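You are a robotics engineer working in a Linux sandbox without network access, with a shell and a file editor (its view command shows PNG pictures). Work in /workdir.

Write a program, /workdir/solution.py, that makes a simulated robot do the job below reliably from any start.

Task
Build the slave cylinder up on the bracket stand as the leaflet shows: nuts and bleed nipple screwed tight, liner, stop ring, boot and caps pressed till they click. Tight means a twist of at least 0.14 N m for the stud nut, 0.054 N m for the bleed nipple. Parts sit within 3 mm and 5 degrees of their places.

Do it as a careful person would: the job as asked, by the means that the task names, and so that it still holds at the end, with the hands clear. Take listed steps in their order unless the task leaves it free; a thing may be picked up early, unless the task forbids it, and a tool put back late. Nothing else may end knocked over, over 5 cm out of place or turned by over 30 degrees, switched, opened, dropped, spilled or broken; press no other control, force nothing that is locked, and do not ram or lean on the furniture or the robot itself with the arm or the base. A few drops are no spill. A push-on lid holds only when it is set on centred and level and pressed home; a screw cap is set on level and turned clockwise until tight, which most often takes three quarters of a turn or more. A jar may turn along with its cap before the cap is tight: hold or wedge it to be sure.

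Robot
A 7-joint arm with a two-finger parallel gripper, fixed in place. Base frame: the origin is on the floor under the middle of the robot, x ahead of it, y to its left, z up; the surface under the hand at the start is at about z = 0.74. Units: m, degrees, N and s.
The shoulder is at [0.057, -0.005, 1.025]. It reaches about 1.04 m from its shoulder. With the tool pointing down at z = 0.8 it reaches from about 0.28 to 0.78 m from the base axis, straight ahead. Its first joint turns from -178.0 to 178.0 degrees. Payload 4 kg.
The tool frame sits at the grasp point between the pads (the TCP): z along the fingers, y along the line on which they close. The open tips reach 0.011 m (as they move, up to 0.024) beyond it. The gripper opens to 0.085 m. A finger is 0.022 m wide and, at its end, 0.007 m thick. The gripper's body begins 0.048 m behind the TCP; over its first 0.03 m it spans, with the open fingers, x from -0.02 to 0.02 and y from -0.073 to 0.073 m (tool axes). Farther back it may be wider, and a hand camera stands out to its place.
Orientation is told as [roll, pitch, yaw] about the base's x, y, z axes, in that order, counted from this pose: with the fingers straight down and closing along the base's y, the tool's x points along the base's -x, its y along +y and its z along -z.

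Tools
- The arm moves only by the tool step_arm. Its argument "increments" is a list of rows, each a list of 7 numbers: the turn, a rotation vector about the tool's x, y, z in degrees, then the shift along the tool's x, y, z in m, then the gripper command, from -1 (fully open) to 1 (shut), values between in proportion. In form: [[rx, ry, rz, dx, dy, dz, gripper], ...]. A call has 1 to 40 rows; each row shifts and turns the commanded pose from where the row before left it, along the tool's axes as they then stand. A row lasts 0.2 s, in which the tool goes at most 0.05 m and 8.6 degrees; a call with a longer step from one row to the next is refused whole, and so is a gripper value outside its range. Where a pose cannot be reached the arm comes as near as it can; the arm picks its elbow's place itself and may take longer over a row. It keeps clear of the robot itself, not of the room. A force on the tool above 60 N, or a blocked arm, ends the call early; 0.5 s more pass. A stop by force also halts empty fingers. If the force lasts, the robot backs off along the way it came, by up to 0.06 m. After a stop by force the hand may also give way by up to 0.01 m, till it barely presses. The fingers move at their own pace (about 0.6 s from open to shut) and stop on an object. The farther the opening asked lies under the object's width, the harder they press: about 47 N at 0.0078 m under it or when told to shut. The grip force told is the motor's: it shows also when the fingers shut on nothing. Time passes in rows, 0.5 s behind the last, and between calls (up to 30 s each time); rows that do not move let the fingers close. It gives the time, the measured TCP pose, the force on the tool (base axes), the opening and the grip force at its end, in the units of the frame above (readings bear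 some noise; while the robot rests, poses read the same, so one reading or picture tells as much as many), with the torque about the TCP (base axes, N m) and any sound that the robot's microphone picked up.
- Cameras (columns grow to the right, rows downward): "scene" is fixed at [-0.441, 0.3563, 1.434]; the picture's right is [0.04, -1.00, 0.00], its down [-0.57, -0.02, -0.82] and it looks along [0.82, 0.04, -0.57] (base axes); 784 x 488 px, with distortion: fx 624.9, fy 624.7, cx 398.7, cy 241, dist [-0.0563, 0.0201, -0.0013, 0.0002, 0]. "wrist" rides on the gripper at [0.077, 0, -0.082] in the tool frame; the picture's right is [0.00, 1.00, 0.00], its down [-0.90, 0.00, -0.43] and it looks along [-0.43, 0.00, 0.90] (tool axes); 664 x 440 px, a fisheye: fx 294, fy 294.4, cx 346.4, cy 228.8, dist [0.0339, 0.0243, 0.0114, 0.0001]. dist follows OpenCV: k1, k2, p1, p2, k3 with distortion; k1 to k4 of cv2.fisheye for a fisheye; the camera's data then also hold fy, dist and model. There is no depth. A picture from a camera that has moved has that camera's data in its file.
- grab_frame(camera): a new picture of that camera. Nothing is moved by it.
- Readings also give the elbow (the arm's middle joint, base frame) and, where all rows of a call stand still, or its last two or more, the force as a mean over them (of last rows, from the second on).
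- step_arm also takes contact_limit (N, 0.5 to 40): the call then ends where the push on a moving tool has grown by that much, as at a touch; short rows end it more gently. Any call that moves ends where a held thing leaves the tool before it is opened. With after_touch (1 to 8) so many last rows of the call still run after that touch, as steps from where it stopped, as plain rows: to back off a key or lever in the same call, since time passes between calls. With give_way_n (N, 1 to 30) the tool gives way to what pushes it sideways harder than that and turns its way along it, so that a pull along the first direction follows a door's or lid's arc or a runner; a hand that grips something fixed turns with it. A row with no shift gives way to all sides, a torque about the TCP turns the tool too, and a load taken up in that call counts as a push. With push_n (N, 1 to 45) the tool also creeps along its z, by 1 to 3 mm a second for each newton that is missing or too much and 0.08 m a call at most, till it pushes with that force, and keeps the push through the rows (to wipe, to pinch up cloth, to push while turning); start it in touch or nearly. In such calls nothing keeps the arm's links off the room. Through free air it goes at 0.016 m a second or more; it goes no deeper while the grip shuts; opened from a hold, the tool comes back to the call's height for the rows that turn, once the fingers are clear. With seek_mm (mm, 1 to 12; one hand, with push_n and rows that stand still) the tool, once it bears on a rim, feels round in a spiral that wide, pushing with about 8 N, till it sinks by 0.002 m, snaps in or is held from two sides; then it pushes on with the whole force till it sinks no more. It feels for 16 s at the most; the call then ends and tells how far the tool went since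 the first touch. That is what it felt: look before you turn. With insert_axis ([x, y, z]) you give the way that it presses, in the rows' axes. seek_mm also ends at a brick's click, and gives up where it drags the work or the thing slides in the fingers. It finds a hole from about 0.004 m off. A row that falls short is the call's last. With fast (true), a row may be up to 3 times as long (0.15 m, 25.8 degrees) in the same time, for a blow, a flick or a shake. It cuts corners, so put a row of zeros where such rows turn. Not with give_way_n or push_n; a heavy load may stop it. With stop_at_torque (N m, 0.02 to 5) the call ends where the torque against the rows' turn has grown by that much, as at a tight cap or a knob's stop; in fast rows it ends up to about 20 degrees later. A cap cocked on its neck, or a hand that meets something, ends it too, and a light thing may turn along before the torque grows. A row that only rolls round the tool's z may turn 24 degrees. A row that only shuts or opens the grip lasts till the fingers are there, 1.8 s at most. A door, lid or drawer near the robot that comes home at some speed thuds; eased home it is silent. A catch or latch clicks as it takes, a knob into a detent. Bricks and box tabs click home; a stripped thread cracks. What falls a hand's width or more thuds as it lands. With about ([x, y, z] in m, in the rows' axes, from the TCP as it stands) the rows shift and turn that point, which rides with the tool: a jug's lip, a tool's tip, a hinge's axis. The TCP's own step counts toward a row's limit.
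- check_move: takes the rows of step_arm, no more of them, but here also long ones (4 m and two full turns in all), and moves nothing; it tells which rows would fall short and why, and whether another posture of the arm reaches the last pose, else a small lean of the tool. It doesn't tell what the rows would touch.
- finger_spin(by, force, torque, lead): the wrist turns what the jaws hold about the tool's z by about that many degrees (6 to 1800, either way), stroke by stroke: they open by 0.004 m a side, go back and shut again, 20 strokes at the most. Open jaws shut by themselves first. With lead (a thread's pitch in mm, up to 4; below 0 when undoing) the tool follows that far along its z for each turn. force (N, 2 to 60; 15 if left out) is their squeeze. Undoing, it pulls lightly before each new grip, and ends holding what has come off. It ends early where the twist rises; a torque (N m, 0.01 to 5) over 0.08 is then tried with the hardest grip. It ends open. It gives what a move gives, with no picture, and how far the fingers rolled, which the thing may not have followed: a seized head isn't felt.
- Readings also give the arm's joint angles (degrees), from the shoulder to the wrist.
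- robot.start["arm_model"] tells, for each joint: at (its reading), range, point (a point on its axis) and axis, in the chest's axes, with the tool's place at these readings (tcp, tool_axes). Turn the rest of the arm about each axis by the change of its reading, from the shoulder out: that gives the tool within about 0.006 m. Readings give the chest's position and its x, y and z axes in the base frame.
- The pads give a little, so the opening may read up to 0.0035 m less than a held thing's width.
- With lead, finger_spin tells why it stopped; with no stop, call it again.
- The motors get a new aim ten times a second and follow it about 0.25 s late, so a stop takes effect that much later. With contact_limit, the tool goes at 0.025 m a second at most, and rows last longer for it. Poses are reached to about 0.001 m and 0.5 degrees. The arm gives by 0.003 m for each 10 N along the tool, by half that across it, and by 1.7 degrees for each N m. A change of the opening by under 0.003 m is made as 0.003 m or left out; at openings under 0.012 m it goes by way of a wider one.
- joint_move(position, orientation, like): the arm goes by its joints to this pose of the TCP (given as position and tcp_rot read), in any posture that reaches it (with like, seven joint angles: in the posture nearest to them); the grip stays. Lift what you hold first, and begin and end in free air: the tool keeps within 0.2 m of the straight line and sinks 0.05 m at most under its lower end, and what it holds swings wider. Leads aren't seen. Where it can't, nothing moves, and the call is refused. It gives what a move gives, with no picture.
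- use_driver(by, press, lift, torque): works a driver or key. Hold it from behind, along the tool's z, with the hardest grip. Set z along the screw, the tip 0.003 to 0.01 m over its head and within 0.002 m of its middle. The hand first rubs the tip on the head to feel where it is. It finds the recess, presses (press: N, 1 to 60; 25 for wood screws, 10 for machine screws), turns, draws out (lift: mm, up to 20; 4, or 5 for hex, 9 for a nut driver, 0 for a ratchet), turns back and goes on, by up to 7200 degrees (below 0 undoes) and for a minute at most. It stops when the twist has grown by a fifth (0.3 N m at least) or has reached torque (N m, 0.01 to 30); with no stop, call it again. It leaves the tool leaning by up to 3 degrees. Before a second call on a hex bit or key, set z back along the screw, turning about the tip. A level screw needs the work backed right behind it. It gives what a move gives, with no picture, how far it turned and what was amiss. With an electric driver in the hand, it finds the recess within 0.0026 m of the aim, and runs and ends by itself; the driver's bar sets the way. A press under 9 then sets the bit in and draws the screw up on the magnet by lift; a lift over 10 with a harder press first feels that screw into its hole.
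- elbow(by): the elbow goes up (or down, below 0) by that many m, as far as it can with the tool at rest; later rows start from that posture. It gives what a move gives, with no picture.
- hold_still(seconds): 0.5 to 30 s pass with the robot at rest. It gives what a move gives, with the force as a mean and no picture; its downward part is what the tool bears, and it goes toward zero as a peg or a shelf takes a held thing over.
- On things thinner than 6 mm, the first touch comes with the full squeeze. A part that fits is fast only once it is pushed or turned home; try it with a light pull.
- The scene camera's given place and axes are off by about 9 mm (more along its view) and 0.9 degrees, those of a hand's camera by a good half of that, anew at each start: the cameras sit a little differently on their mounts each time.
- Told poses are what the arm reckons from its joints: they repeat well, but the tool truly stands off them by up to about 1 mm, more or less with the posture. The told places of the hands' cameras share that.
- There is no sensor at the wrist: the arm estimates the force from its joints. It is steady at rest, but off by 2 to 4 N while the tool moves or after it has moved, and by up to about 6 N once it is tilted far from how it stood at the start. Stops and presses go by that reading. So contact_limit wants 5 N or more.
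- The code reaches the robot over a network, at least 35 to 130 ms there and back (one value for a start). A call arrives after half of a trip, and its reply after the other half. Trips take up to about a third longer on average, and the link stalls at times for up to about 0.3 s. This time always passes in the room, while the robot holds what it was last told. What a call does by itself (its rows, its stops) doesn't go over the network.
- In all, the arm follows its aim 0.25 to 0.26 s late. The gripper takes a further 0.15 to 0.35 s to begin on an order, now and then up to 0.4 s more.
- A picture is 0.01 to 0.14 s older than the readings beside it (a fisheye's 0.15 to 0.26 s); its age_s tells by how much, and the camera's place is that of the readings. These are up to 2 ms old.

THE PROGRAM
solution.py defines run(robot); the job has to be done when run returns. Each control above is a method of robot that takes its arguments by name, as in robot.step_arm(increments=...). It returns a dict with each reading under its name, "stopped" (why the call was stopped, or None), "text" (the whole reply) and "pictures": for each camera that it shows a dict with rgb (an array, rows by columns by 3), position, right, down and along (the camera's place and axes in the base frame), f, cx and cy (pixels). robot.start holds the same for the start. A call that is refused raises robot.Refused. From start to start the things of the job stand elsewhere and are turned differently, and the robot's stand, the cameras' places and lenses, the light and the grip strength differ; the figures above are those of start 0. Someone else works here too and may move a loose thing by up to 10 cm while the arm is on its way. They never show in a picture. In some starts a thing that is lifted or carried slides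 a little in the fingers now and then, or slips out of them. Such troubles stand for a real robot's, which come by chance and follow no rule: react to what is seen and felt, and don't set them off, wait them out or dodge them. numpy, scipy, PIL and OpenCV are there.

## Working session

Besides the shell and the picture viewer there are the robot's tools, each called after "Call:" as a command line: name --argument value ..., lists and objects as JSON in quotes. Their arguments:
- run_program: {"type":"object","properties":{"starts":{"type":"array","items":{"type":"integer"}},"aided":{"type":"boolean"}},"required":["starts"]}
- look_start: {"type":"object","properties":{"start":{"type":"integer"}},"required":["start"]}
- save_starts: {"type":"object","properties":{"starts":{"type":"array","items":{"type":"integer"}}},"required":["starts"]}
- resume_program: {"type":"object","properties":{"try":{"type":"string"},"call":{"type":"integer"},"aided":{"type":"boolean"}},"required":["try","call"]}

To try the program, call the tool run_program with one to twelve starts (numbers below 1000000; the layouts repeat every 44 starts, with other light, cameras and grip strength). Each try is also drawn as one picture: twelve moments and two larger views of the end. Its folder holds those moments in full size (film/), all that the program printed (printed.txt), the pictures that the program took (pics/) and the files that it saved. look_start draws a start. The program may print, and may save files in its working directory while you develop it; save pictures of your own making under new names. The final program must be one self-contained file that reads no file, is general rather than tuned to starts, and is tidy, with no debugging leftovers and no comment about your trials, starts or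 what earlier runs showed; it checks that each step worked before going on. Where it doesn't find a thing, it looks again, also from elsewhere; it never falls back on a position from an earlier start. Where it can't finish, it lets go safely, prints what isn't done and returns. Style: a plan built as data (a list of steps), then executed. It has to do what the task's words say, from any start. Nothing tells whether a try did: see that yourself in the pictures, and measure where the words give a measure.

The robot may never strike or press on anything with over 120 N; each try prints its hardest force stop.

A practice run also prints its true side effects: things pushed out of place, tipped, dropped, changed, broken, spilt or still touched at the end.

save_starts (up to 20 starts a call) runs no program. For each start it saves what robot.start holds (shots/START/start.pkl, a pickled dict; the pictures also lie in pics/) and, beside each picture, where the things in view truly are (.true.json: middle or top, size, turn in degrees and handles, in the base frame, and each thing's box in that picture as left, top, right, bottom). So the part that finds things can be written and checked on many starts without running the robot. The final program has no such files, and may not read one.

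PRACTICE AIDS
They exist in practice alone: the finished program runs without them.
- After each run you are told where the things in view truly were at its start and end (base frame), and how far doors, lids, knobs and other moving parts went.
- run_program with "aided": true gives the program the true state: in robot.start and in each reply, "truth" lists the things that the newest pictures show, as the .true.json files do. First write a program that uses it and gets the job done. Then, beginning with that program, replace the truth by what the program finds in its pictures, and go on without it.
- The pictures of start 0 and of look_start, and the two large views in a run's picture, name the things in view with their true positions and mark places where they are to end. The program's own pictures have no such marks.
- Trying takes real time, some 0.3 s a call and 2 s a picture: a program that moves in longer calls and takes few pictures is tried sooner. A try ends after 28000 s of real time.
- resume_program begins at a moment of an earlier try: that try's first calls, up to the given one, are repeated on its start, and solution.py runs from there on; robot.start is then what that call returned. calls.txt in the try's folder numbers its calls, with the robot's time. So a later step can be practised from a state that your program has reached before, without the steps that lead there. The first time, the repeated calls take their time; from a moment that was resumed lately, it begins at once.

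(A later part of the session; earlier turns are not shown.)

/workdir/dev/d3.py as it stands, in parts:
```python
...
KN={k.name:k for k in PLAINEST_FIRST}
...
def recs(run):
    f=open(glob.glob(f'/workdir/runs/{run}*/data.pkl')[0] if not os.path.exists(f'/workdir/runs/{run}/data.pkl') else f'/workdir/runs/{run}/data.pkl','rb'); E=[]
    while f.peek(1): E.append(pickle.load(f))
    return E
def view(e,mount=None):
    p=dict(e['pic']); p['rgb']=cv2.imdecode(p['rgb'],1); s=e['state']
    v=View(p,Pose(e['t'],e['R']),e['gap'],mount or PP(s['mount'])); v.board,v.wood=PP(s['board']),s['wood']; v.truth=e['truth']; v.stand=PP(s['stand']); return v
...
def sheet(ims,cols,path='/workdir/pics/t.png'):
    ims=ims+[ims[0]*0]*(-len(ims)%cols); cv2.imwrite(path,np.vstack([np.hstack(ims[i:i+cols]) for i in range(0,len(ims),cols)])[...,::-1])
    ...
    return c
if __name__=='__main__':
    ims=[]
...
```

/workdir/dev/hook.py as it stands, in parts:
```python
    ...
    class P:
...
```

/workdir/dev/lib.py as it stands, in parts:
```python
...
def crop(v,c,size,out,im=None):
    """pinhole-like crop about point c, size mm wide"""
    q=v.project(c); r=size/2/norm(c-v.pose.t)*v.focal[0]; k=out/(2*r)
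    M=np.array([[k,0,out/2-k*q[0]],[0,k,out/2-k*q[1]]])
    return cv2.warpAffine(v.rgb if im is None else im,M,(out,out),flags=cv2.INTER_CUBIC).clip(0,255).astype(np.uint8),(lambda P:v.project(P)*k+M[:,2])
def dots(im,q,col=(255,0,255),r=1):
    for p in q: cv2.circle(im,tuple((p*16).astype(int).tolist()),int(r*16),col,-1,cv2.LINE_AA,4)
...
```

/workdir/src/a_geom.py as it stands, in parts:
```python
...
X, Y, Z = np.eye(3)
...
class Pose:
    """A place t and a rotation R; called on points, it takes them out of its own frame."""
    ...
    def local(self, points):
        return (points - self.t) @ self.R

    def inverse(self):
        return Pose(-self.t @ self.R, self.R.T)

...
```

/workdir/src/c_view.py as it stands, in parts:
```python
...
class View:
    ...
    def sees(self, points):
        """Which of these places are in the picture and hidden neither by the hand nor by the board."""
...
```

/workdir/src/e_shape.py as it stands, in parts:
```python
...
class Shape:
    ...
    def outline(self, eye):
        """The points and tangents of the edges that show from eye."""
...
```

Call:
run_program --starts '[3,4,8,9]' --aided true

```text
start 3: the program ran to its end; ended at 1910 s after 689 calls; force stops 0; side effects: none; picture: runs/042_start3/film.png
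truly, at the start (base frame, m): flange gasket middle [0.199, 0.628, 0.761], turned -45.0 degrees; cylinder barrel middle [0.205, 0.464, 0.793], turned -45.0 degrees; thick washer middle [0.12, 0.566, 0.761], turned -45.0 degrees; thick washer middle [0.156, 0.53, 0.761], turned -45.0 degrees; return spring middle [0.709, 0.184, 0.769], turned 13.0 degrees; cup seal middle [0.517, 0.025, 0.757], turned -139.0 degrees; cylinder piston middle [0.522, 0.189, 0.765], turned -55.0 degrees; clutch rod middle [0.672, 0.17, 0.789], turned -45.0 degrees; steel liner middle [0.279, 0.541, 0.76], turned -45.0 degrees; stud nut middle [0.081, 0.527, 0.763], turned -45.0 degrees; stud nut middle [0.117, 0.491, 0.763], turned -45.0 degrees; brass stop ring middle [0.556, 0.282, 0.756], turned 135.0 degrees; bleed nipple middle [0.601, 0.265, 0.758], turned -110.0 degrees; red dust cap middle [0.546, -0.073, 0.746], turned -91.0 degrees; rubber boot middle [0.668, 0.072, 0.77], turned -166.0 degrees; blue rod tip middle [0.636, 0.154, 0.76], turned -76.0 degrees
truly, at the end (base frame, m): flange gasket middle [0.449, 0.325, 0.821], turned -45.0 degrees; cylinder barrel middle [0.452, 0.328, 0.81], turned -45.0 degrees; thick washer middle [0.477, 0.297, 0.83], turned -83.0 degrees; thick washer middle [0.421, 0.353, 0.83], turned 117.0 degrees; clutch rod middle [0.447, 0.326, 0.868], turned -123.0 degrees; steel liner middle [0.369, 0.405, 0.812], turned 105.0 degrees; stud nut middle [0.478, 0.297, 0.834], turned -114.0 degrees; stud nut middle [0.421, 0.353, 0.834], turned 67.0 degrees; bleed nipple middle [0.424, 0.303, 0.845], turned 155.0 degrees; red dust cap middle [0.424, 0.303, 0.856], turned -62.0 degrees; rubber boot middle [0.448, 0.326, 0.862], turned -55.0 degrees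; blue rod tip middle [0.426, 0.377, 0.82], turned 176.0 degrees; bracket stand middle [0.408, 0.366, 0.797], turned -45.0 degrees; slave cylinder job board middle [0.364, 0.322, 0.758], turned -45.0 degrees; slave cylinder leaflet middle [0.6, 0.528, 0.873], turned -53.0 degrees; box spanner middle [0.092, 0.432, 0.812], turned -45.0 degrees
solution.py:1365: UserWarning: Gimbal lock detected. Setting third angle to zero since it is not possible to uniquely determine all angles.
  self.travel(pose * self.hold + Z * rise)
solution.py:1030: UserWarning: Gimbal lock detected. Setting third angle to zero since it is not possible to uniquely determine all angles.
  if not arm.swing(over):
solution.py:227: UserWarning: Gimbal lock detected. Setting third angle to zero since it is not possible to uniquely determine all angles.
  return self.swing(tool_pose(half), half, halvings - 1) and self.swing(goal, joints, halvings - 1)
Mishap: the rod does not go in.
Mishap: the blue tip is no longer where it was.
Mishap: the blue tip does not click.
Mishap: the blue tip does not click.
Mishap: the blue tip cannot be gripped where it is.
Mishap: the blue tip cannot be gripped where it is.
Mishap: the blue tip cannot be gripped where it is.
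Mishap: the blue tip cannot be gripped where it is.
Mishap: the blue tip cannot be gripped where it is.
Stopped: the blue tip could not be fitted.
Not fitted: blue tip

start 4: the program ran to its end; ended at 1723 s after 684 calls; force stops 0; side effects: slave tip on the floor; picture: runs/042_start4/film.png
truly, at the start (base frame, m): flange gasket middle [0.235, 0.663, 0.761], turned -45.0 degrees; cylinder barrel middle [0.241, 0.5, 0.793], turned -45.0 degrees; thick washer middle [0.156, 0.601, 0.761], turned -45.0 degrees; thick washer middle [0.191, 0.566, 0.761], turned -45.0 degrees; return spring middle [0.576, 0.177, 0.769], turned 24.0 degrees; cup seal middle [0.564, 0.071, 0.757], turned -27.0 degrees; cylinder piston middle [0.624, 0.262, 0.765], turned -148.0 degrees; clutch rod middle [0.707, 0.205, 0.789], turned -45.0 degrees; steel liner middle [0.315, 0.576, 0.76], turned -45.0 degrees; stud nut middle [0.117, 0.562, 0.763], turned -45.0 degrees; stud nut middle [0.152, 0.527, 0.763], turned -45.0 degrees; brass stop ring middle [0.572, 0.295, 0.756], turned 112.0 degrees; bleed nipple middle [0.538, 0.044, 0.758], turned -169.0 degrees; red dust cap middle [0.605, 0.37, 0.758], turned 133.0 degrees; rubber boot middle [0.691, 0.1, 0.77], turned 149.0 degrees; blue rod tip middle [0.764, 0.21, 0.76], turned -11.0 degrees
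truly, at the end (base frame, m): flange gasket middle [0.485, 0.36, 0.821], turned -45.0 degrees; cylinder barrel middle [0.488, 0.363, 0.81], turned -45.0 degrees; thick washer middle [0.513, 0.331, 0.83], turned 155.0 degrees; thick washer middle [0.457, 0.389, 0.83], turned 54.0 degrees; clutch rod middle [0.484, 0.361, 0.868], turned -176.0 degrees; steel liner middle [0.405, 0.44, 0.812], turned 105.0 degrees; stud nut middle [0.513, 0.332, 0.834], turned -115.0 degrees; stud nut middle [0.457, 0.388, 0.834], turned 64.0 degrees; bleed nipple middle [0.461, 0.338, 0.845], turned -85.0 degrees; red dust cap middle [0.461, 0.338, 0.856], turned -179.0 degrees; rubber boot middle [0.484, 0.361, 0.862], turned -101.0 degrees; bracket stand middle [0.444, 0.401, 0.797], turned -45.0 degrees; slave cylinder job board middle [0.4, 0.357, 0.758], turned -45.0 degrees; slave cylinder leaflet middle [0.556, 0.609, 0.873], turned -45.0 degrees; box spanner middle [0.128, 0.467, 0.812], turned -45.0 degrees
Mishap: a move was stopped: stopped in row 1: the held thing left the tool; the commanded pose is now the measured one.
Mishap: the bleed nipple is not on its thread.
Mishap: the boot is not gripped.
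Mishap: the blue tip does not click.
Mishap: there is no place to look from.
Mishap: there is no place to look from.
Mishap: there is no place to look from.
Mishap: there is no place to look from.
Mishap: there is no place to look from.
Mishap: there is no place to look from.
Mishap: there is no place to look from.
Stopped: the blue tip could not be fitted.
Not fitted: blue tip

start 8: the program ran to its end; ended at 1313 s after 421 calls; force stops 0; side effects: none; picture: runs/042_start8/film.png
truly, at the start (base frame, m): flange gasket middle [0.164, 0.734, 0.761], turned -45.0 degrees; cylinder barrel middle [0.17, 0.57, 0.793], turned -45.0 degrees; thick washer middle [0.085, 0.672, 0.761], turned -45.0 degrees; thick washer middle [0.12, 0.636, 0.761], turned -45.0 degrees; return spring middle [0.55, 0.293, 0.769], turned -166.0 degrees; cup seal middle [0.641, 0.181, 0.757], turned 13.0 degrees; cylinder piston middle [0.449, 0.136, 0.765], turned -165.0 degrees; clutch rod middle [0.636, 0.276, 0.789], turned -45.0 degrees; steel liner middle [0.258, 0.639, 0.76], turned 126.0 degrees; stud nut middle [0.046, 0.633, 0.763], turned -45.0 degrees; stud nut middle [0.081, 0.598, 0.763], turned -45.0 degrees; brass stop ring middle [0.683, 0.26, 0.756], turned -44.0 degrees; bleed nipple middle [0.591, 0.112, 0.746], turned 156.0 degrees; red dust cap middle [0.553, 0.146, 0.758], turned 22.0 degrees; rubber boot middle [0.519, 0.078, 0.77], turned 159.0 degrees; blue rod tip middle [0.634, 0.333, 0.76], turned -17.0 degrees
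truly, at the end (base frame, m): flange gasket middle [0.413, 0.43, 0.821], turned -45.0 degrees; cylinder barrel middle [0.415, 0.432, 0.81], turned -45.0 degrees; thick washer middle [0.441, 0.402, 0.83], turned 107.0 degrees; thick washer middle [0.385, 0.459, 0.83], turned 47.0 degrees; clutch rod middle [0.636, 0.276, 0.789], turned -45.0 degrees; steel liner middle [0.334, 0.51, 0.812], turned -84.0 degrees; stud nut middle [0.442, 0.402, 0.834], turned 64.0 degrees; stud nut middle [0.385, 0.459, 0.834], turned 59.0 degrees; brass stop ring middle [0.412, 0.431, 0.851], turned -16.0 degrees; bleed nipple middle [0.591, 0.112, 0.746], turned 156.0 degrees; red dust cap middle [0.553, 0.146, 0.758], turned 22.0 degrees; rubber boot middle [0.519, 0.078, 0.77], turned 159.0 degrees; blue rod tip middle [0.634, 0.333, 0.76], turned -17.0 degrees; slave cylinder job board middle [0.329, 0.428, 0.758], turned -45.0 degrees; bracket stand middle [0.372, 0.471, 0.797], turned -45.0 degrees
Mishap: a move was stopped: stopped in row 2: the held thing left the tool; the commanded pose is now the measured one.
Mishap: the bleed nipple cannot be gripped where it is.
Mishap: the bleed nipple cannot be gripped where it is.
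Mishap: the bleed nipple cannot be gripped where it is.
Mishap: the bleed nipple cannot be gripped where it is.
Mishap: the bleed nipple cannot be gripped where it is.
Mishap: the bleed nipple cannot be gripped where it is.
Mishap: the bleed nipple cannot be gripped where it is.
Mishap: the bleed nipple cannot be gripped where it is.
Stopped: the bleed nipple could not be fitted.
Not fitted: bleed nipple, red cap, rod, boot, blue tip

start 9: the program ran to its end; ended at 1592 s after 673 calls; force stops 0; side effects: none; picture: runs/042_start9/film.png
truly, at the start (base frame, m): flange gasket middle [0.27, 0.699, 0.761], turned -45.0 degrees; cylinder barrel middle [0.276, 0.535, 0.793], turned -45.0 degrees; thick washer middle [0.191, 0.636, 0.761], turned -45.0 degrees; thick washer middle [0.226, 0.601, 0.761], turned -45.0 degrees; return spring middle [0.605, 0.444, 0.769], turned 47.0 degrees; cup seal middle [0.661, 0.166, 0.757], turned 25.0 degrees; cylinder piston middle [0.721, 0.313, 0.765], turned 34.0 degrees; clutch rod middle [0.742, 0.24, 0.789], turned -45.0 degrees; steel liner middle [0.373, 0.622, 0.76], turned -158.0 degrees; stud nut middle [0.152, 0.598, 0.763], turned -45.0 degrees; stud nut middle [0.187, 0.562, 0.763], turned -45.0 degrees; brass stop ring middle [0.572, 0.121, 0.756], turned -151.0 degrees; bleed nipple middle [0.73, 0.152, 0.758], turned -91.0 degrees; red dust cap middle [0.597, 0.15, 0.758], turned -60.0 degrees; rubber boot middle [0.665, 0.093, 0.77], turned 134.0 degrees; blue rod tip middle [0.767, 0.265, 0.76], turned -118.0 degrees
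truly, at the end (base frame, m): flange gasket middle [0.519, 0.394, 0.821], turned -46.0 degrees; cylinder barrel middle [0.522, 0.397, 0.81], turned -46.0 degrees; thick washer middle [0.547, 0.366, 0.83], turned -97.0 degrees; thick washer middle [0.491, 0.423, 0.83], turned 99.0 degrees; cylinder piston middle [0.516, 0.398, 0.854], turned 147.0 degrees; clutch rod middle [0.742, 0.24, 0.789], turned -45.0 degrees; steel liner middle [0.44, 0.475, 0.812], turned -97.0 degrees; stud nut middle [0.548, 0.366, 0.834], turned -118.0 degrees; stud nut middle [0.491, 0.423, 0.834], turned 63.0 degrees; brass stop ring middle [0.572, 0.121, 0.756], turned -151.0 degrees; bleed nipple middle [0.73, 0.152, 0.758], turned -91.0 degrees; red dust cap middle [0.597, 0.15, 0.758], turned -60.0 degrees; rubber boot middle [0.665, 0.092, 0.77], turned 134.0 degrees; blue rod tip middle [0.767, 0.265, 0.76], turned -118.0 degrees; bracket stand middle [0.479, 0.436, 0.797], turned -45.0 degrees; slave cylinder job board middle [0.435, 0.392, 0.758], turned -45.0 degrees
Mishap: the piston sticks in the bore.
Mishap: the piston is not to be seen.
Mishap: the piston is not to be seen.
Mishap: the piston is not to be seen.
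Mishap: the piston is not to be seen.
Mishap: the piston is not to be seen.
Mishap: the piston is not to be seen.
Mishap: the piston is not to be seen.
Stopped: the piston could not be fitted.
Not fitted: piston, stop ring, bleed nipple, red cap, rod, boot, blue tip
```

```bash
cd /workdir; grep -h -E 'SLID|TROUBLE| ! ' runs/042_start*/log.txt | grep -v -E 'snap|torque asked' | sed -E 's/ +/ /g; s/cpu [0-9]+ //' | cut -c1-190 | awk '!s[$3$4$5$6$7$8$9$10]++'; echo; for r in 3 4 8 9; do grep -h height_over runs/042_start$r/log.txt | sed -E 's/ +/ /g; s/cpu.*//; s/^ *[0-9]+ [0-9]+ height_over_seat//' | tr '\n' ';'; echo; done
```

```text
 35 66 take_bearings gasket True stand [0.9 0.7 1. ] match 0.51 seat [-0. -0. 0.] INHAND [ 3.3 -0.4 -0.3] tilt 0/0 SLID pic 9
 338 909 ! refused joint_move it found no way there; nothing moved
 410 1134 take_bearings rod True stand [0.2 0. 0.7] match 0.50 seat [-0.3 -0.5 0. ] INHAND [ 1.4 0.1 14.5] tilt 0/0 SLID pic 61
 416 1193 TROUBLE set_in rod the rod does not go in | tip [ 84.1 -3.8 140. ] tilt 0 gap 8.1 sq 46 F [1.9 0.3 4.9] pic 61 ['[ 86.9 -3.6 136.5] 0 24.0']
 482 1330 TROUBLE take blue tip the blue tip is no longer where it was | tip [340.4 7.1 33.2] tilt 0 gap 28.1 sq 0 F [ 1.5 0.6 -0.2] pic 71 ['[357. -44.5 8.1] 0 -76.0']
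 541 1441 TROUBLE press blue tip the blue tip does not click | tip [ 86.4 -5.1 178.1] tilt 0 gap 0.0 sq 34 F [ 0.6 1.9 -0.1] pic 80 ['[ 87. -3.7 172. ] 0 -7.0']
 644 1659 TROUBLE lay_anew blue tip the blue tip cannot be gripped where it is | tip [159. -64.1 41.5] tilt 12 gap 85.3 sq 0 F [1.5 1.6 0.8] pic 101 ['[34.7 16.9 67.9] 90 176.0']
 684 1878 TROUBLE fit blue tip the blue tip could not be fitted | tip [153.6 -54.8 49.9] tilt 24 gap 85.3 sq 0 F [0. 1.2 1.4] pic 109 ['[34.7 16.9 67.9] 90 176.0']
 135 275 ! step_arm stopped in row 5: it sank and bears again, or is held from two sides; the commanded pose is now the measured one None
 255 749 ! step_arm stopped in row 1: the held thing left the tool; the commanded pose is now the measured one None
 255 750 TROUBLE take cup seal a move was stopped: stopped in row 1: the held thing left the tool; the commanded pose is now the measured one | tip [ 348.4 -148. 10. ] tilt 0 gap 21.6 sq 3 F
 360 958 take_bearings bleed nipple True stand [ 0.7 1.1 -0.9] match 0.38 seat [ 0.3 -0.1 0. ] INHAND [ 2.1 -0.6 2.3] tilt 1/0 SLID pic 54
 370 993 TROUBLE screw bleed nipple the bleed nipple is not on its thread | tip [ 85.2 -36.3 92.5] tilt 0 gap 9.1 sq 0 F [ 0. -2.9 -0.4] pic 54 ['[ 84.9 -35.2 116.1] 1 84.0']
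 534 1466 TROUBLE take boot the boot is not gripped | tip [355.8 -3.7 2.4] tilt 0 gap 40.3 sq 1 F [-0.3 -0.1 0. ] pic 84 ['[357.4 -3.9 19.1] 0 161.0']
 589 1559 ! step_arm None thud, thud, thud
 590 1560 ! step_arm None thud
 668 1706 TROUBLE inspect blue tip there is no place to look from | tip [151.5 -63.3 139.6] tilt 0 gap 85.2 sq 0 F [ 1. -1. -0.5] pic 107 ['[ 289.9 -997.3 -743.7] 180 58.0']
 247 720 ! step_arm stopped in row 2: the held thing left the tool; the commanded pose is now the measured one None
 349 923 TROUBLE lay_anew bleed nipple the bleed nipple cannot be gripped where it is | tip [ 444.9 -103.2 28.5] tilt 12 gap 84.7 sq 0 F [-1. -0.7 0.9] pic 53 ['[439.4 -97.6 -5.5] 90 156.0']
 419 1284 TROUBLE fit bleed nipple the bleed nipple could not be fitted | tip [ 443.9 -103.6 27.8] tilt 12 gap 84.7 sq 0 F [-1.6 -0.6 -0.8] pic 67 ['[439.4 -97.6 -5.5] 90 156.0']
 289 749 TROUBLE sink piston the piston sticks in the bore | tip [ 86.4 -3.8 133. ] tilt 0 gap 0.0 sq 46 F [-0.4 -1.4 0.6] pic 43 ['[ 85.1 -5. 124.8] 0 138.0']
 348 876 TROUBLE find piston the piston is not to be seen | tip [383.9 -5. 140.1] tilt 0 gap 85.2 sq 0 F [-1. -0.8 1.7] pic 63 ['[ 81.5 -3.9 102.1] 22 147.0']
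 671 1589 TROUBLE fit piston the piston could not be fitted | tip [383.7 -4.8 139.9] tilt 0 gap 85.2 sq 0 F [-1.8 -0.8 0.6] pic 166 ['[ 81.5 -3.9 102.1] 22 147.0']

 gasket dz -2 q 0.54 true [ 1.5 -1.4 -2.1] 0 ; liner dz 1 q 1.01 true [-0. -0.4 0.1] 0 ; barrel dz -1 q 0.57 true [ 4.2 1.5 -0.1] 0 ; washer dz 0 q 0.59 true [ 0.9 -0.4 0.7] 0 ; washer dz -2 q 0.61 true [1.2 0.4 0.9] 0 ; nut dz -1 q 0.46 true [ 0.7 -0.1 -0.2] 0 ; nut dz 0 q -0.05 true [0.7 0.7 0.3] 0 ; piston dz 1 q 0.56 true [ 0.9 -1. 1.1] 0 ; stop ring dz 0 q 0.75 true [0.5 0.2 0.1] 0 ; bleed nipple dz 0 q 0.26 true [ 1.2 -0.8 1.1] 0 ; red cap dz 2 q 0.88 true [ 0.3 -0.7 -0. ] 0 ; rod dz 0 q 0.43 true [ 0.3 -0.3 0.5] 0 ; boot dz 0 q 0.27 true [0.1 0.5 0.3] 0 ; blue tip dz 13 q -0.30 true [ 93.6 -62.1 -141.7] 90 ; blue tip dz 1 q -0.25 true [-21.7 51. -82.5] 90 ;
 gasket dz 0 q 0.63 true [ 0.8 -0.9 0.3] 0 ; liner dz 0 q 1.08 true [1.1 1.2 0.6] 0 ; barrel dz 0 q 0.57 true [3.9 1.9 0.1] 0 ; washer dz -1 q 0.67 true [1.1 0.4 1.4] 0 ; washer dz 2 q 0.43 true [0.4 0.8 1. ] 0 ; nut dz 0 q 0.42 true [0.8 0.4 0.5] 0 ; nut dz -2 q 0.11 true [-1.8 -0.2 -0.1] 0 ; piston dz 2 q 0.54 true [0.4 0.7 0.6] 0 ; stop ring dz 0 q 0.75 true [0.8 0.1 0.5] 0 ; bleed nipple dz 4 q -0.16 true [-48.4 -19.8 -86. ] 90 ; bleed nipple dz 0 q 0.23 true [0.4 0.8 1. ] 0 ; red cap dz 0 q 0.79 true [ 1.6 -0.1 0.3] 0 ; rod dz 1 q 0.51 true [ 0.4 -0.4 1.1] 0 ; boot dz 0 q 0.31 true [-0.1 0.2 0.6] 0 ; blue tip dz 2 q -0.18 true [-555.3 -849.9 -894.1] 180 ;
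 gasket dz -2 q 0.51 true [ 1. -1.3 -1.5] 0 ; liner dz 1 q 1.06 true [0.9 1.1 0.6] 0 ; barrel dz 0 q 0.50 true [4.2 2.1 0.5] 0 ; washer dz -1 q 0.67 true [1.3 0.8 0.8] 0 ; washer dz 0 q 0.57 true [1. 0. 1.4] 0 ; nut dz 0 q 0.07 true [0.3 0.9 0.9] 0 ; nut dz 0 q -0.08 true [-0.7 1.6 0.8] 0 ; piston dz 1 q 0.50 true [1.9 0.4 1.5] 0 ; stop ring dz 0 q 0.75 true [1.3 0.1 0.5] 0 ;
 gasket dz -2 q 0.56 true [ 0.8 -1.6 -1.9] 0 ; liner dz -1 q 0.98 true [ 0.4 -0.6 -0.9] 0 ; barrel dz 0 q 0.51 true [ 3.7 0.8 -0.2] 0 ; washer dz 0 q 0.54 true [0.7 0.1 0.6] 0 ; washer dz 1 q 0.42 true [ 0.9 -0.2 0.4] 0 ; nut dz -1 q 0.33 true [ 1.1 -0.3 0.3] 0 ; nut dz 0 q -0.12 true [-0.5 0. 0.1] 0 ; piston dz 6 q -0.06 true [-3.2 3. 22.5] 22 ;
```

```bash
cd /workdir; f(){ awk -v a=$2 -v b=$3 '$1>=a && $1<=b' runs/$1/log.txt | sed -E 's/ +/ /g; s/cpu [0-9]+ //; s/ow [0-9]+: the force on the tool/STOP/' | cut -c1-150; echo; }; declare -f f > dev/f.sh; f 042_start3 405 418; f 042_start3 500 545;  f 042_start4 570 600; f 042_start9 275 290
```

```text
 406 1127 take rod tip [352.9 46.9 105.2] tilt 0 gap 8.1 sq 45 F [ 1.9 1. -1.4] pic 60
 410 1134 take_bearings rod True stand [0.2 0. 0.7] match 0.50 seat [-0.3 -0.5 0. ] INHAND [ 1.4 0.1 14.5] tilt 0/0 SLID pic 61
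 413 1142 lower short 11.9 tip [ 84.7 -3.5 143.3] tilt 0 gap 8.1 sq 45 F [-0.3 2.2 2.7] STOP pic 61
 416 1193 work_in short 8.5 tip [ 84.1 -3.8 140. ] tilt 0 gap 8.1 sq 46 F [1.9 0.3 4.9] pic 61
 416 1193 TROUBLE set_in rod the rod does not go in | tip [ 84.1 -3.8 140. ] tilt 0 gap 8.1 sq 46 F [1.9 0.3 4.9] pic 61 ['[ 86.9 -3.6 136.5] 0 24.0']

 504 1382 inspect blue tip True standing [356.6 -44.2 7.9] tilt 0 q 1.02 lead 50 err [ 0.1 -0.5 0.2] 0 pic 78
 504 1382 grasp_for blue tip cost 0.6 tilt 0->0 open 28 drop 4.0 pic 78
 509 1394 lower short 0.0 tip [356.4 -43.8 0.8] tilt 0 gap 27.3 sq 0 F [0.7 1.9 1.1] pic 79
 511 1397 take blue tip tip [356.3 -43.8 31.9] tilt 0 gap 15.9 sq 18 F [0.4 1.6 1.4] pic 79
 515 1402 take_bearings blue tip True stand [0.1 0.6 1.1] match 0.40 seat [ 0.7 -0.3 -0. ] INHAND [ 1.2 -0.3 0.2] tilt 0/0 pic 80
 517 1407 lower short 0.0 tip [ 86.2 -3.2 149.3] tilt 0 gap 15.9 sq 18 F [1. 1.3 3.9] pic 80
 517 1407 work_in short 0.0 tip [ 86.2 -3.2 149.3] tilt 0 gap 15.9 sq 18 F [1. 1.3 3.9] pic 80
 519 1410 set_in blue tip tip [ 86.3 -3.6 171.5] tilt 0 gap 21.2 sq 0 F [0.8 1.5 1. ] pic 80
 523 1422 lower short 12.9 tip [ 86.6 -2.5 151.2] tilt 0 gap 0.0 sq 34 F [-0.1 2. 3.9] STOP pic 80
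 541 1441 push False short 9.6 F [ 0.6 1.9 -0.1] pic 80
 541 1441 TROUBLE press blue tip the blue tip does not click | tip [ 86.4 -5.1 178.1] tilt 0 gap 0.0 sq 34 F [ 0.6 1.9 -0.1] pic 80 ['[ 87. -3.7 172. 
 543 1443 free_hand tip [ 86.1 -4. 183.4] tilt 0 gap 6.1 sq 0 F [0.8 1.3 1.2] pic 80
 545 1446 take_bearings blue tip True stand [-0.5 0.4 -0.5] match 0.44 seat [ 0.7 -0.2 -0. ] pic 81
 545 1446 height_over_seat blue tip dz 13 q -0.30 true [ 93.6 -62.1 -141.7] 90 pic 81

 570 1527 take_bearings boot True stand [ 0.5 0.5 -0.2] match 0.39 seat [-0.1 0.2 -0. ] pic 88
 570 1527 height_over_seat boot dz 0 q 0.31 true [-0.1 0.2 0.6] 0 pic 88
 570 1527 fit boot pic 88
 573 1532 inspect blue tip True standing [391.7 87.1 8.2] tilt 0 q 0.97 lead 17 err [0.1 1. 0.2] 0 pic 89
 573 1532 grasp_for blue tip cost 1.4 tilt 10->10 open 28 drop 4.0 pic 89
 578 1541 lower short 0.0 tip [391.8 87.4 3.9] tilt 10 gap 27.6 sq 0 F [ 0.7 1.2 -1.1] pic 90
 580 1544 take blue tip tip [392. 88.5 32.9] tilt 10 gap 16.1 sq 18 F [ 0.3 -1.8 -2. ] pic 90
 584 1550 take_bearings blue tip True stand [ 0.8 0.7 -0.2] match 0.49 seat [-0.5 0.4 -0. ] INHAND [ 0.3 0.3 -0.3] tilt 0/0 pic 91
 587 1557 lower short 0.0 tip [ 85.2 -2.8 152.8] tilt 10 gap 16.1 sq 18 F [-0.5 -0.7 3.6] pic 91
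 587 1557 work_in short 0.0 tip [ 85.2 -2.8 152.8] tilt 10 gap 16.1 sq 18 F [-0.5 -0.7 3.6] pic 91
 589 1559 ! step_arm None thud, thud, thud
 589 1560 set_in blue tip tip [ 85. -3.5 172.5] tilt 10 gap 21.1 sq 0 F [ 0.8 -0.1 -0.3] pic 91
 590 1560 ! step_arm None thud
 593 1572 lower short 14.3 tip [ 85.2 -2.3 152.7] tilt 0 gap 0.0 sq 29 F [ 1.8 -1.4 2. ] STOP pic 91

 277 729 take_bearings piston True stand [1.5 0.3 0.1] match 0.49 seat [ 0.3 -0. 0. ] INHAND [-1.1 -0. -0.5] tilt 0/0 pic 43
 279 734 lower short 0.0 tip [ 83.9 -2.9 104.6] tilt 10 gap 24.7 sq 47 F [-3.2 -1.1 4.3] pic 43
 279 734 work_in short 0.0 tip [ 83.9 -2.9 104.6] tilt 10 gap 24.7 sq 47 F [-3.2 -1.1 4.3] pic 43
 281 737 set_in piston tip [ 85.3 -3. 127.7] tilt 10 gap 30.5 sq 0 F [-0.6 0.4 0.2] pic 43
 284 744 lower short 23.8 tip [ 86.2 -3.3 119.4] tilt 0 gap 0.0 sq 46 F [-1.3 -0.7 3.2] STOP pic 43
 289 749 push False short 23.6 F [-0.4 -1.4 0.6] pic 43
 289 749 TROUBLE sink piston the piston sticks in the bore | tip [ 86.4 -3.8 133. ] tilt 0 gap 0.0 sq 46 F [-0.4 -1.4 0.6] pic 43 ['[ 85.1 -5. 124.8] 
```

```bash
cd /workdir; . dev/f.sh; f 042_start4 250 272; f 042_start8 240 250; f 042_start4 345 362;  f 042_start4 530 548 | cut -c1-120
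```

```text
 253 747 lower short 0.0 tip [ 348.3 -148.4 2.9] tilt 0 gap 36.5 sq 0 F [-0.8 -2.2 -2.7] pic 39
 255 749 ! step_arm stopped in row 1: the held thing left the tool; the commanded pose is now the measured one None
 255 750 TROUBLE take cup seal a move was stopped: stopped in row 1: the held thing left the tool; the commanded pose is now the measured one | tip [ 
 260 766 lower short 0.0 tip [ -28.6 -140.9 2.8] tilt 0 gap 21.6 sq 3 F [1.1 0. 0.4] pic 39
 262 768 set_down tip [ -28.7 -140.8 19.3] tilt 0 gap 30.5 sq 0 F [-0.8 -0.9 -2. ] pic 39
 262 768 free_hand tip [ -28.7 -140.8 19.3] tilt 0 gap 30.5 sq 0 F [-0.8 -0.9 -2. ] pic 39
 264 770 inspect cup seal True standing [ -28. -140. 4.9] tilt 0 q 0.93 lead 19 err [-1.1 1.1 0.2] 0 pic 40
 264 770 grasp_for cup seal cost 2.2 tilt 0->0 open 36 drop 40.5 pic 40
 270 788 lower short 0.0 tip [ -29.8 -141.1 3.3] tilt 0 gap 36.5 sq 0 F [ 0.7 -0.1 -0.2] pic 41
 272 790 take cup seal tip [ -30. -141.1 26.5] tilt 0 gap 21.6 sq 3 F [-0.2 -0.9 -2.4] pic 41

 241 708 inspect cup seal True standing [424.8 -13. 4.9] tilt 0 q 0.85 lead 26 err [1.1 0.6 0.4] 0 pic 38
 241 708 grasp_for cup seal cost 2.2 tilt 0->0 open 36 drop 40.5 pic 38
 246 720 lower short 0.0 tip [423.7 -12.3 3.2] tilt 0 gap 36.5 sq 0 F [-2.1 -0.9 1.6] pic 39
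 247 720 ! step_arm stopped in row 2: the held thing left the tool; the commanded pose is now the measured one None
 247 722 TROUBLE take cup seal a move was stopped: stopped in row 2: the held thing left the tool; the commanded pose is now the measured one | tip [4

 348 926 inspect bleed nipple True lying [ 350.2 -188.6 7.1] tilt 90 q 0.14 lead 34 err [-1.3 1.1 -0.6] 90 pic 52
 348 926 grasp_for bleed nipple cost 7.2 tilt 10->80 open 25 drop 7.1 pic 52
 353 944 lower short 0.0 tip [ 350.8 -188.4 3.9] tilt 10 gap 25.2 sq 0 F [ 1.4 0. -1.7] pic 53
 355 947 take bleed nipple tip [ 350.3 -187.9 32.8] tilt 10 gap 12.5 sq 26 F [-0.7 -0.5 -0.3] pic 53
 357 948 ! refused joint_move it found no way there; nothing moved
 360 958 take_bearings bleed nipple True stand [ 0.7 1.1 -0.9] match 0.38 seat [ 0.3 -0.1 0. ] INHAND [ 2.1 -0.6 2.3] tilt 1/0 SLID pic 54

 533 1464 lower short 0.0 tip [355.9 -3.6 4.9] tilt 0 gap 55.9 sq 0 F [-0.2 -0.5 -0.2] pic 84
 534 1466 TROUBLE take boot the boot is not gripped | tip [355.8 -3.7 2.4] tilt 0 gap 40.3 sq 1 F [-0.3 -0.1 0. ] pic 84
 536 1468 free_hand tip [355.7 -4.4 52.7] tilt 0 gap 46.3 sq 0 F [ 1.2 -0.5 -2.1] pic 84
 538 1470 inspect boot True standing [355.5 -4.1 18.9] tilt 0 q 0.92 lead 157 err [ 0.5 -0.3 0.2] 0 pic 85
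 538 1470 grasp_for boot cost 0.8 tilt 0->0 open 56 drop 2.0 pic 85
 542 1480 lower short 0.0 tip [354.8 -3.9 5.8] tilt 0 gap 56.4 sq 0 F [ 1.3 -0.5 -1.4] pic 86
 544 1483 take boot tip [355.3 -3.6 55.5] tilt 0 gap 39.1 sq 2 F [ 1. 0.1 -2. ] pic 86
 548 1491 take_bearings boot True stand [ 0.5 -0.1 -0.4] match 0.42 seat [-0.4 0.5 -0. ] INHAND [ 1.6 -0.1 1.1] tilt 0/0
```

```bash
cd /workdir; cat > dev/ih.py <<'E'
from d3 import *
def hovers(runs):
    for r in runs:
        E=recs(r)
        for k,e in enumerate(E):
            if e['state']['hold'] and e['name'].startswith(('set_in','in_hand')):
                n,t,R=e['state']['hold']; j=max(i for i in range(k) if E[i]['name'].startswith('take'))
                yield r[-2:].strip('t')+':%d'%k,KN[n],view(e),Pose(t,R),-Z@E[j]['R']
if __name__=='__main__':
    ims=[]; want=sys.argv[1].split(',')
    for tag,kind,v,hold,g in hovers(sys.argv[2:]):
        if tag not in want and want!=['all']: continue
        p=v.tool*hold.inverse(); im,pr=crop(v,p.t,max(45,2.2*kind.shape.radius+20,kind.shape.height+30),300); P=p(kind.shape.outline(p.local(v.pose.t))[0]); dots(im,pr(P[v.sees(P)]),r=.8)
        cv2.putText(im,tag+' '+kind.name,(3,12),0,.45,(255,255,0),1); ims.append(im)
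    sheet(ims,6)
E
cd dev; python3 ih.py all 042_start4
```

```text
(no output)
```

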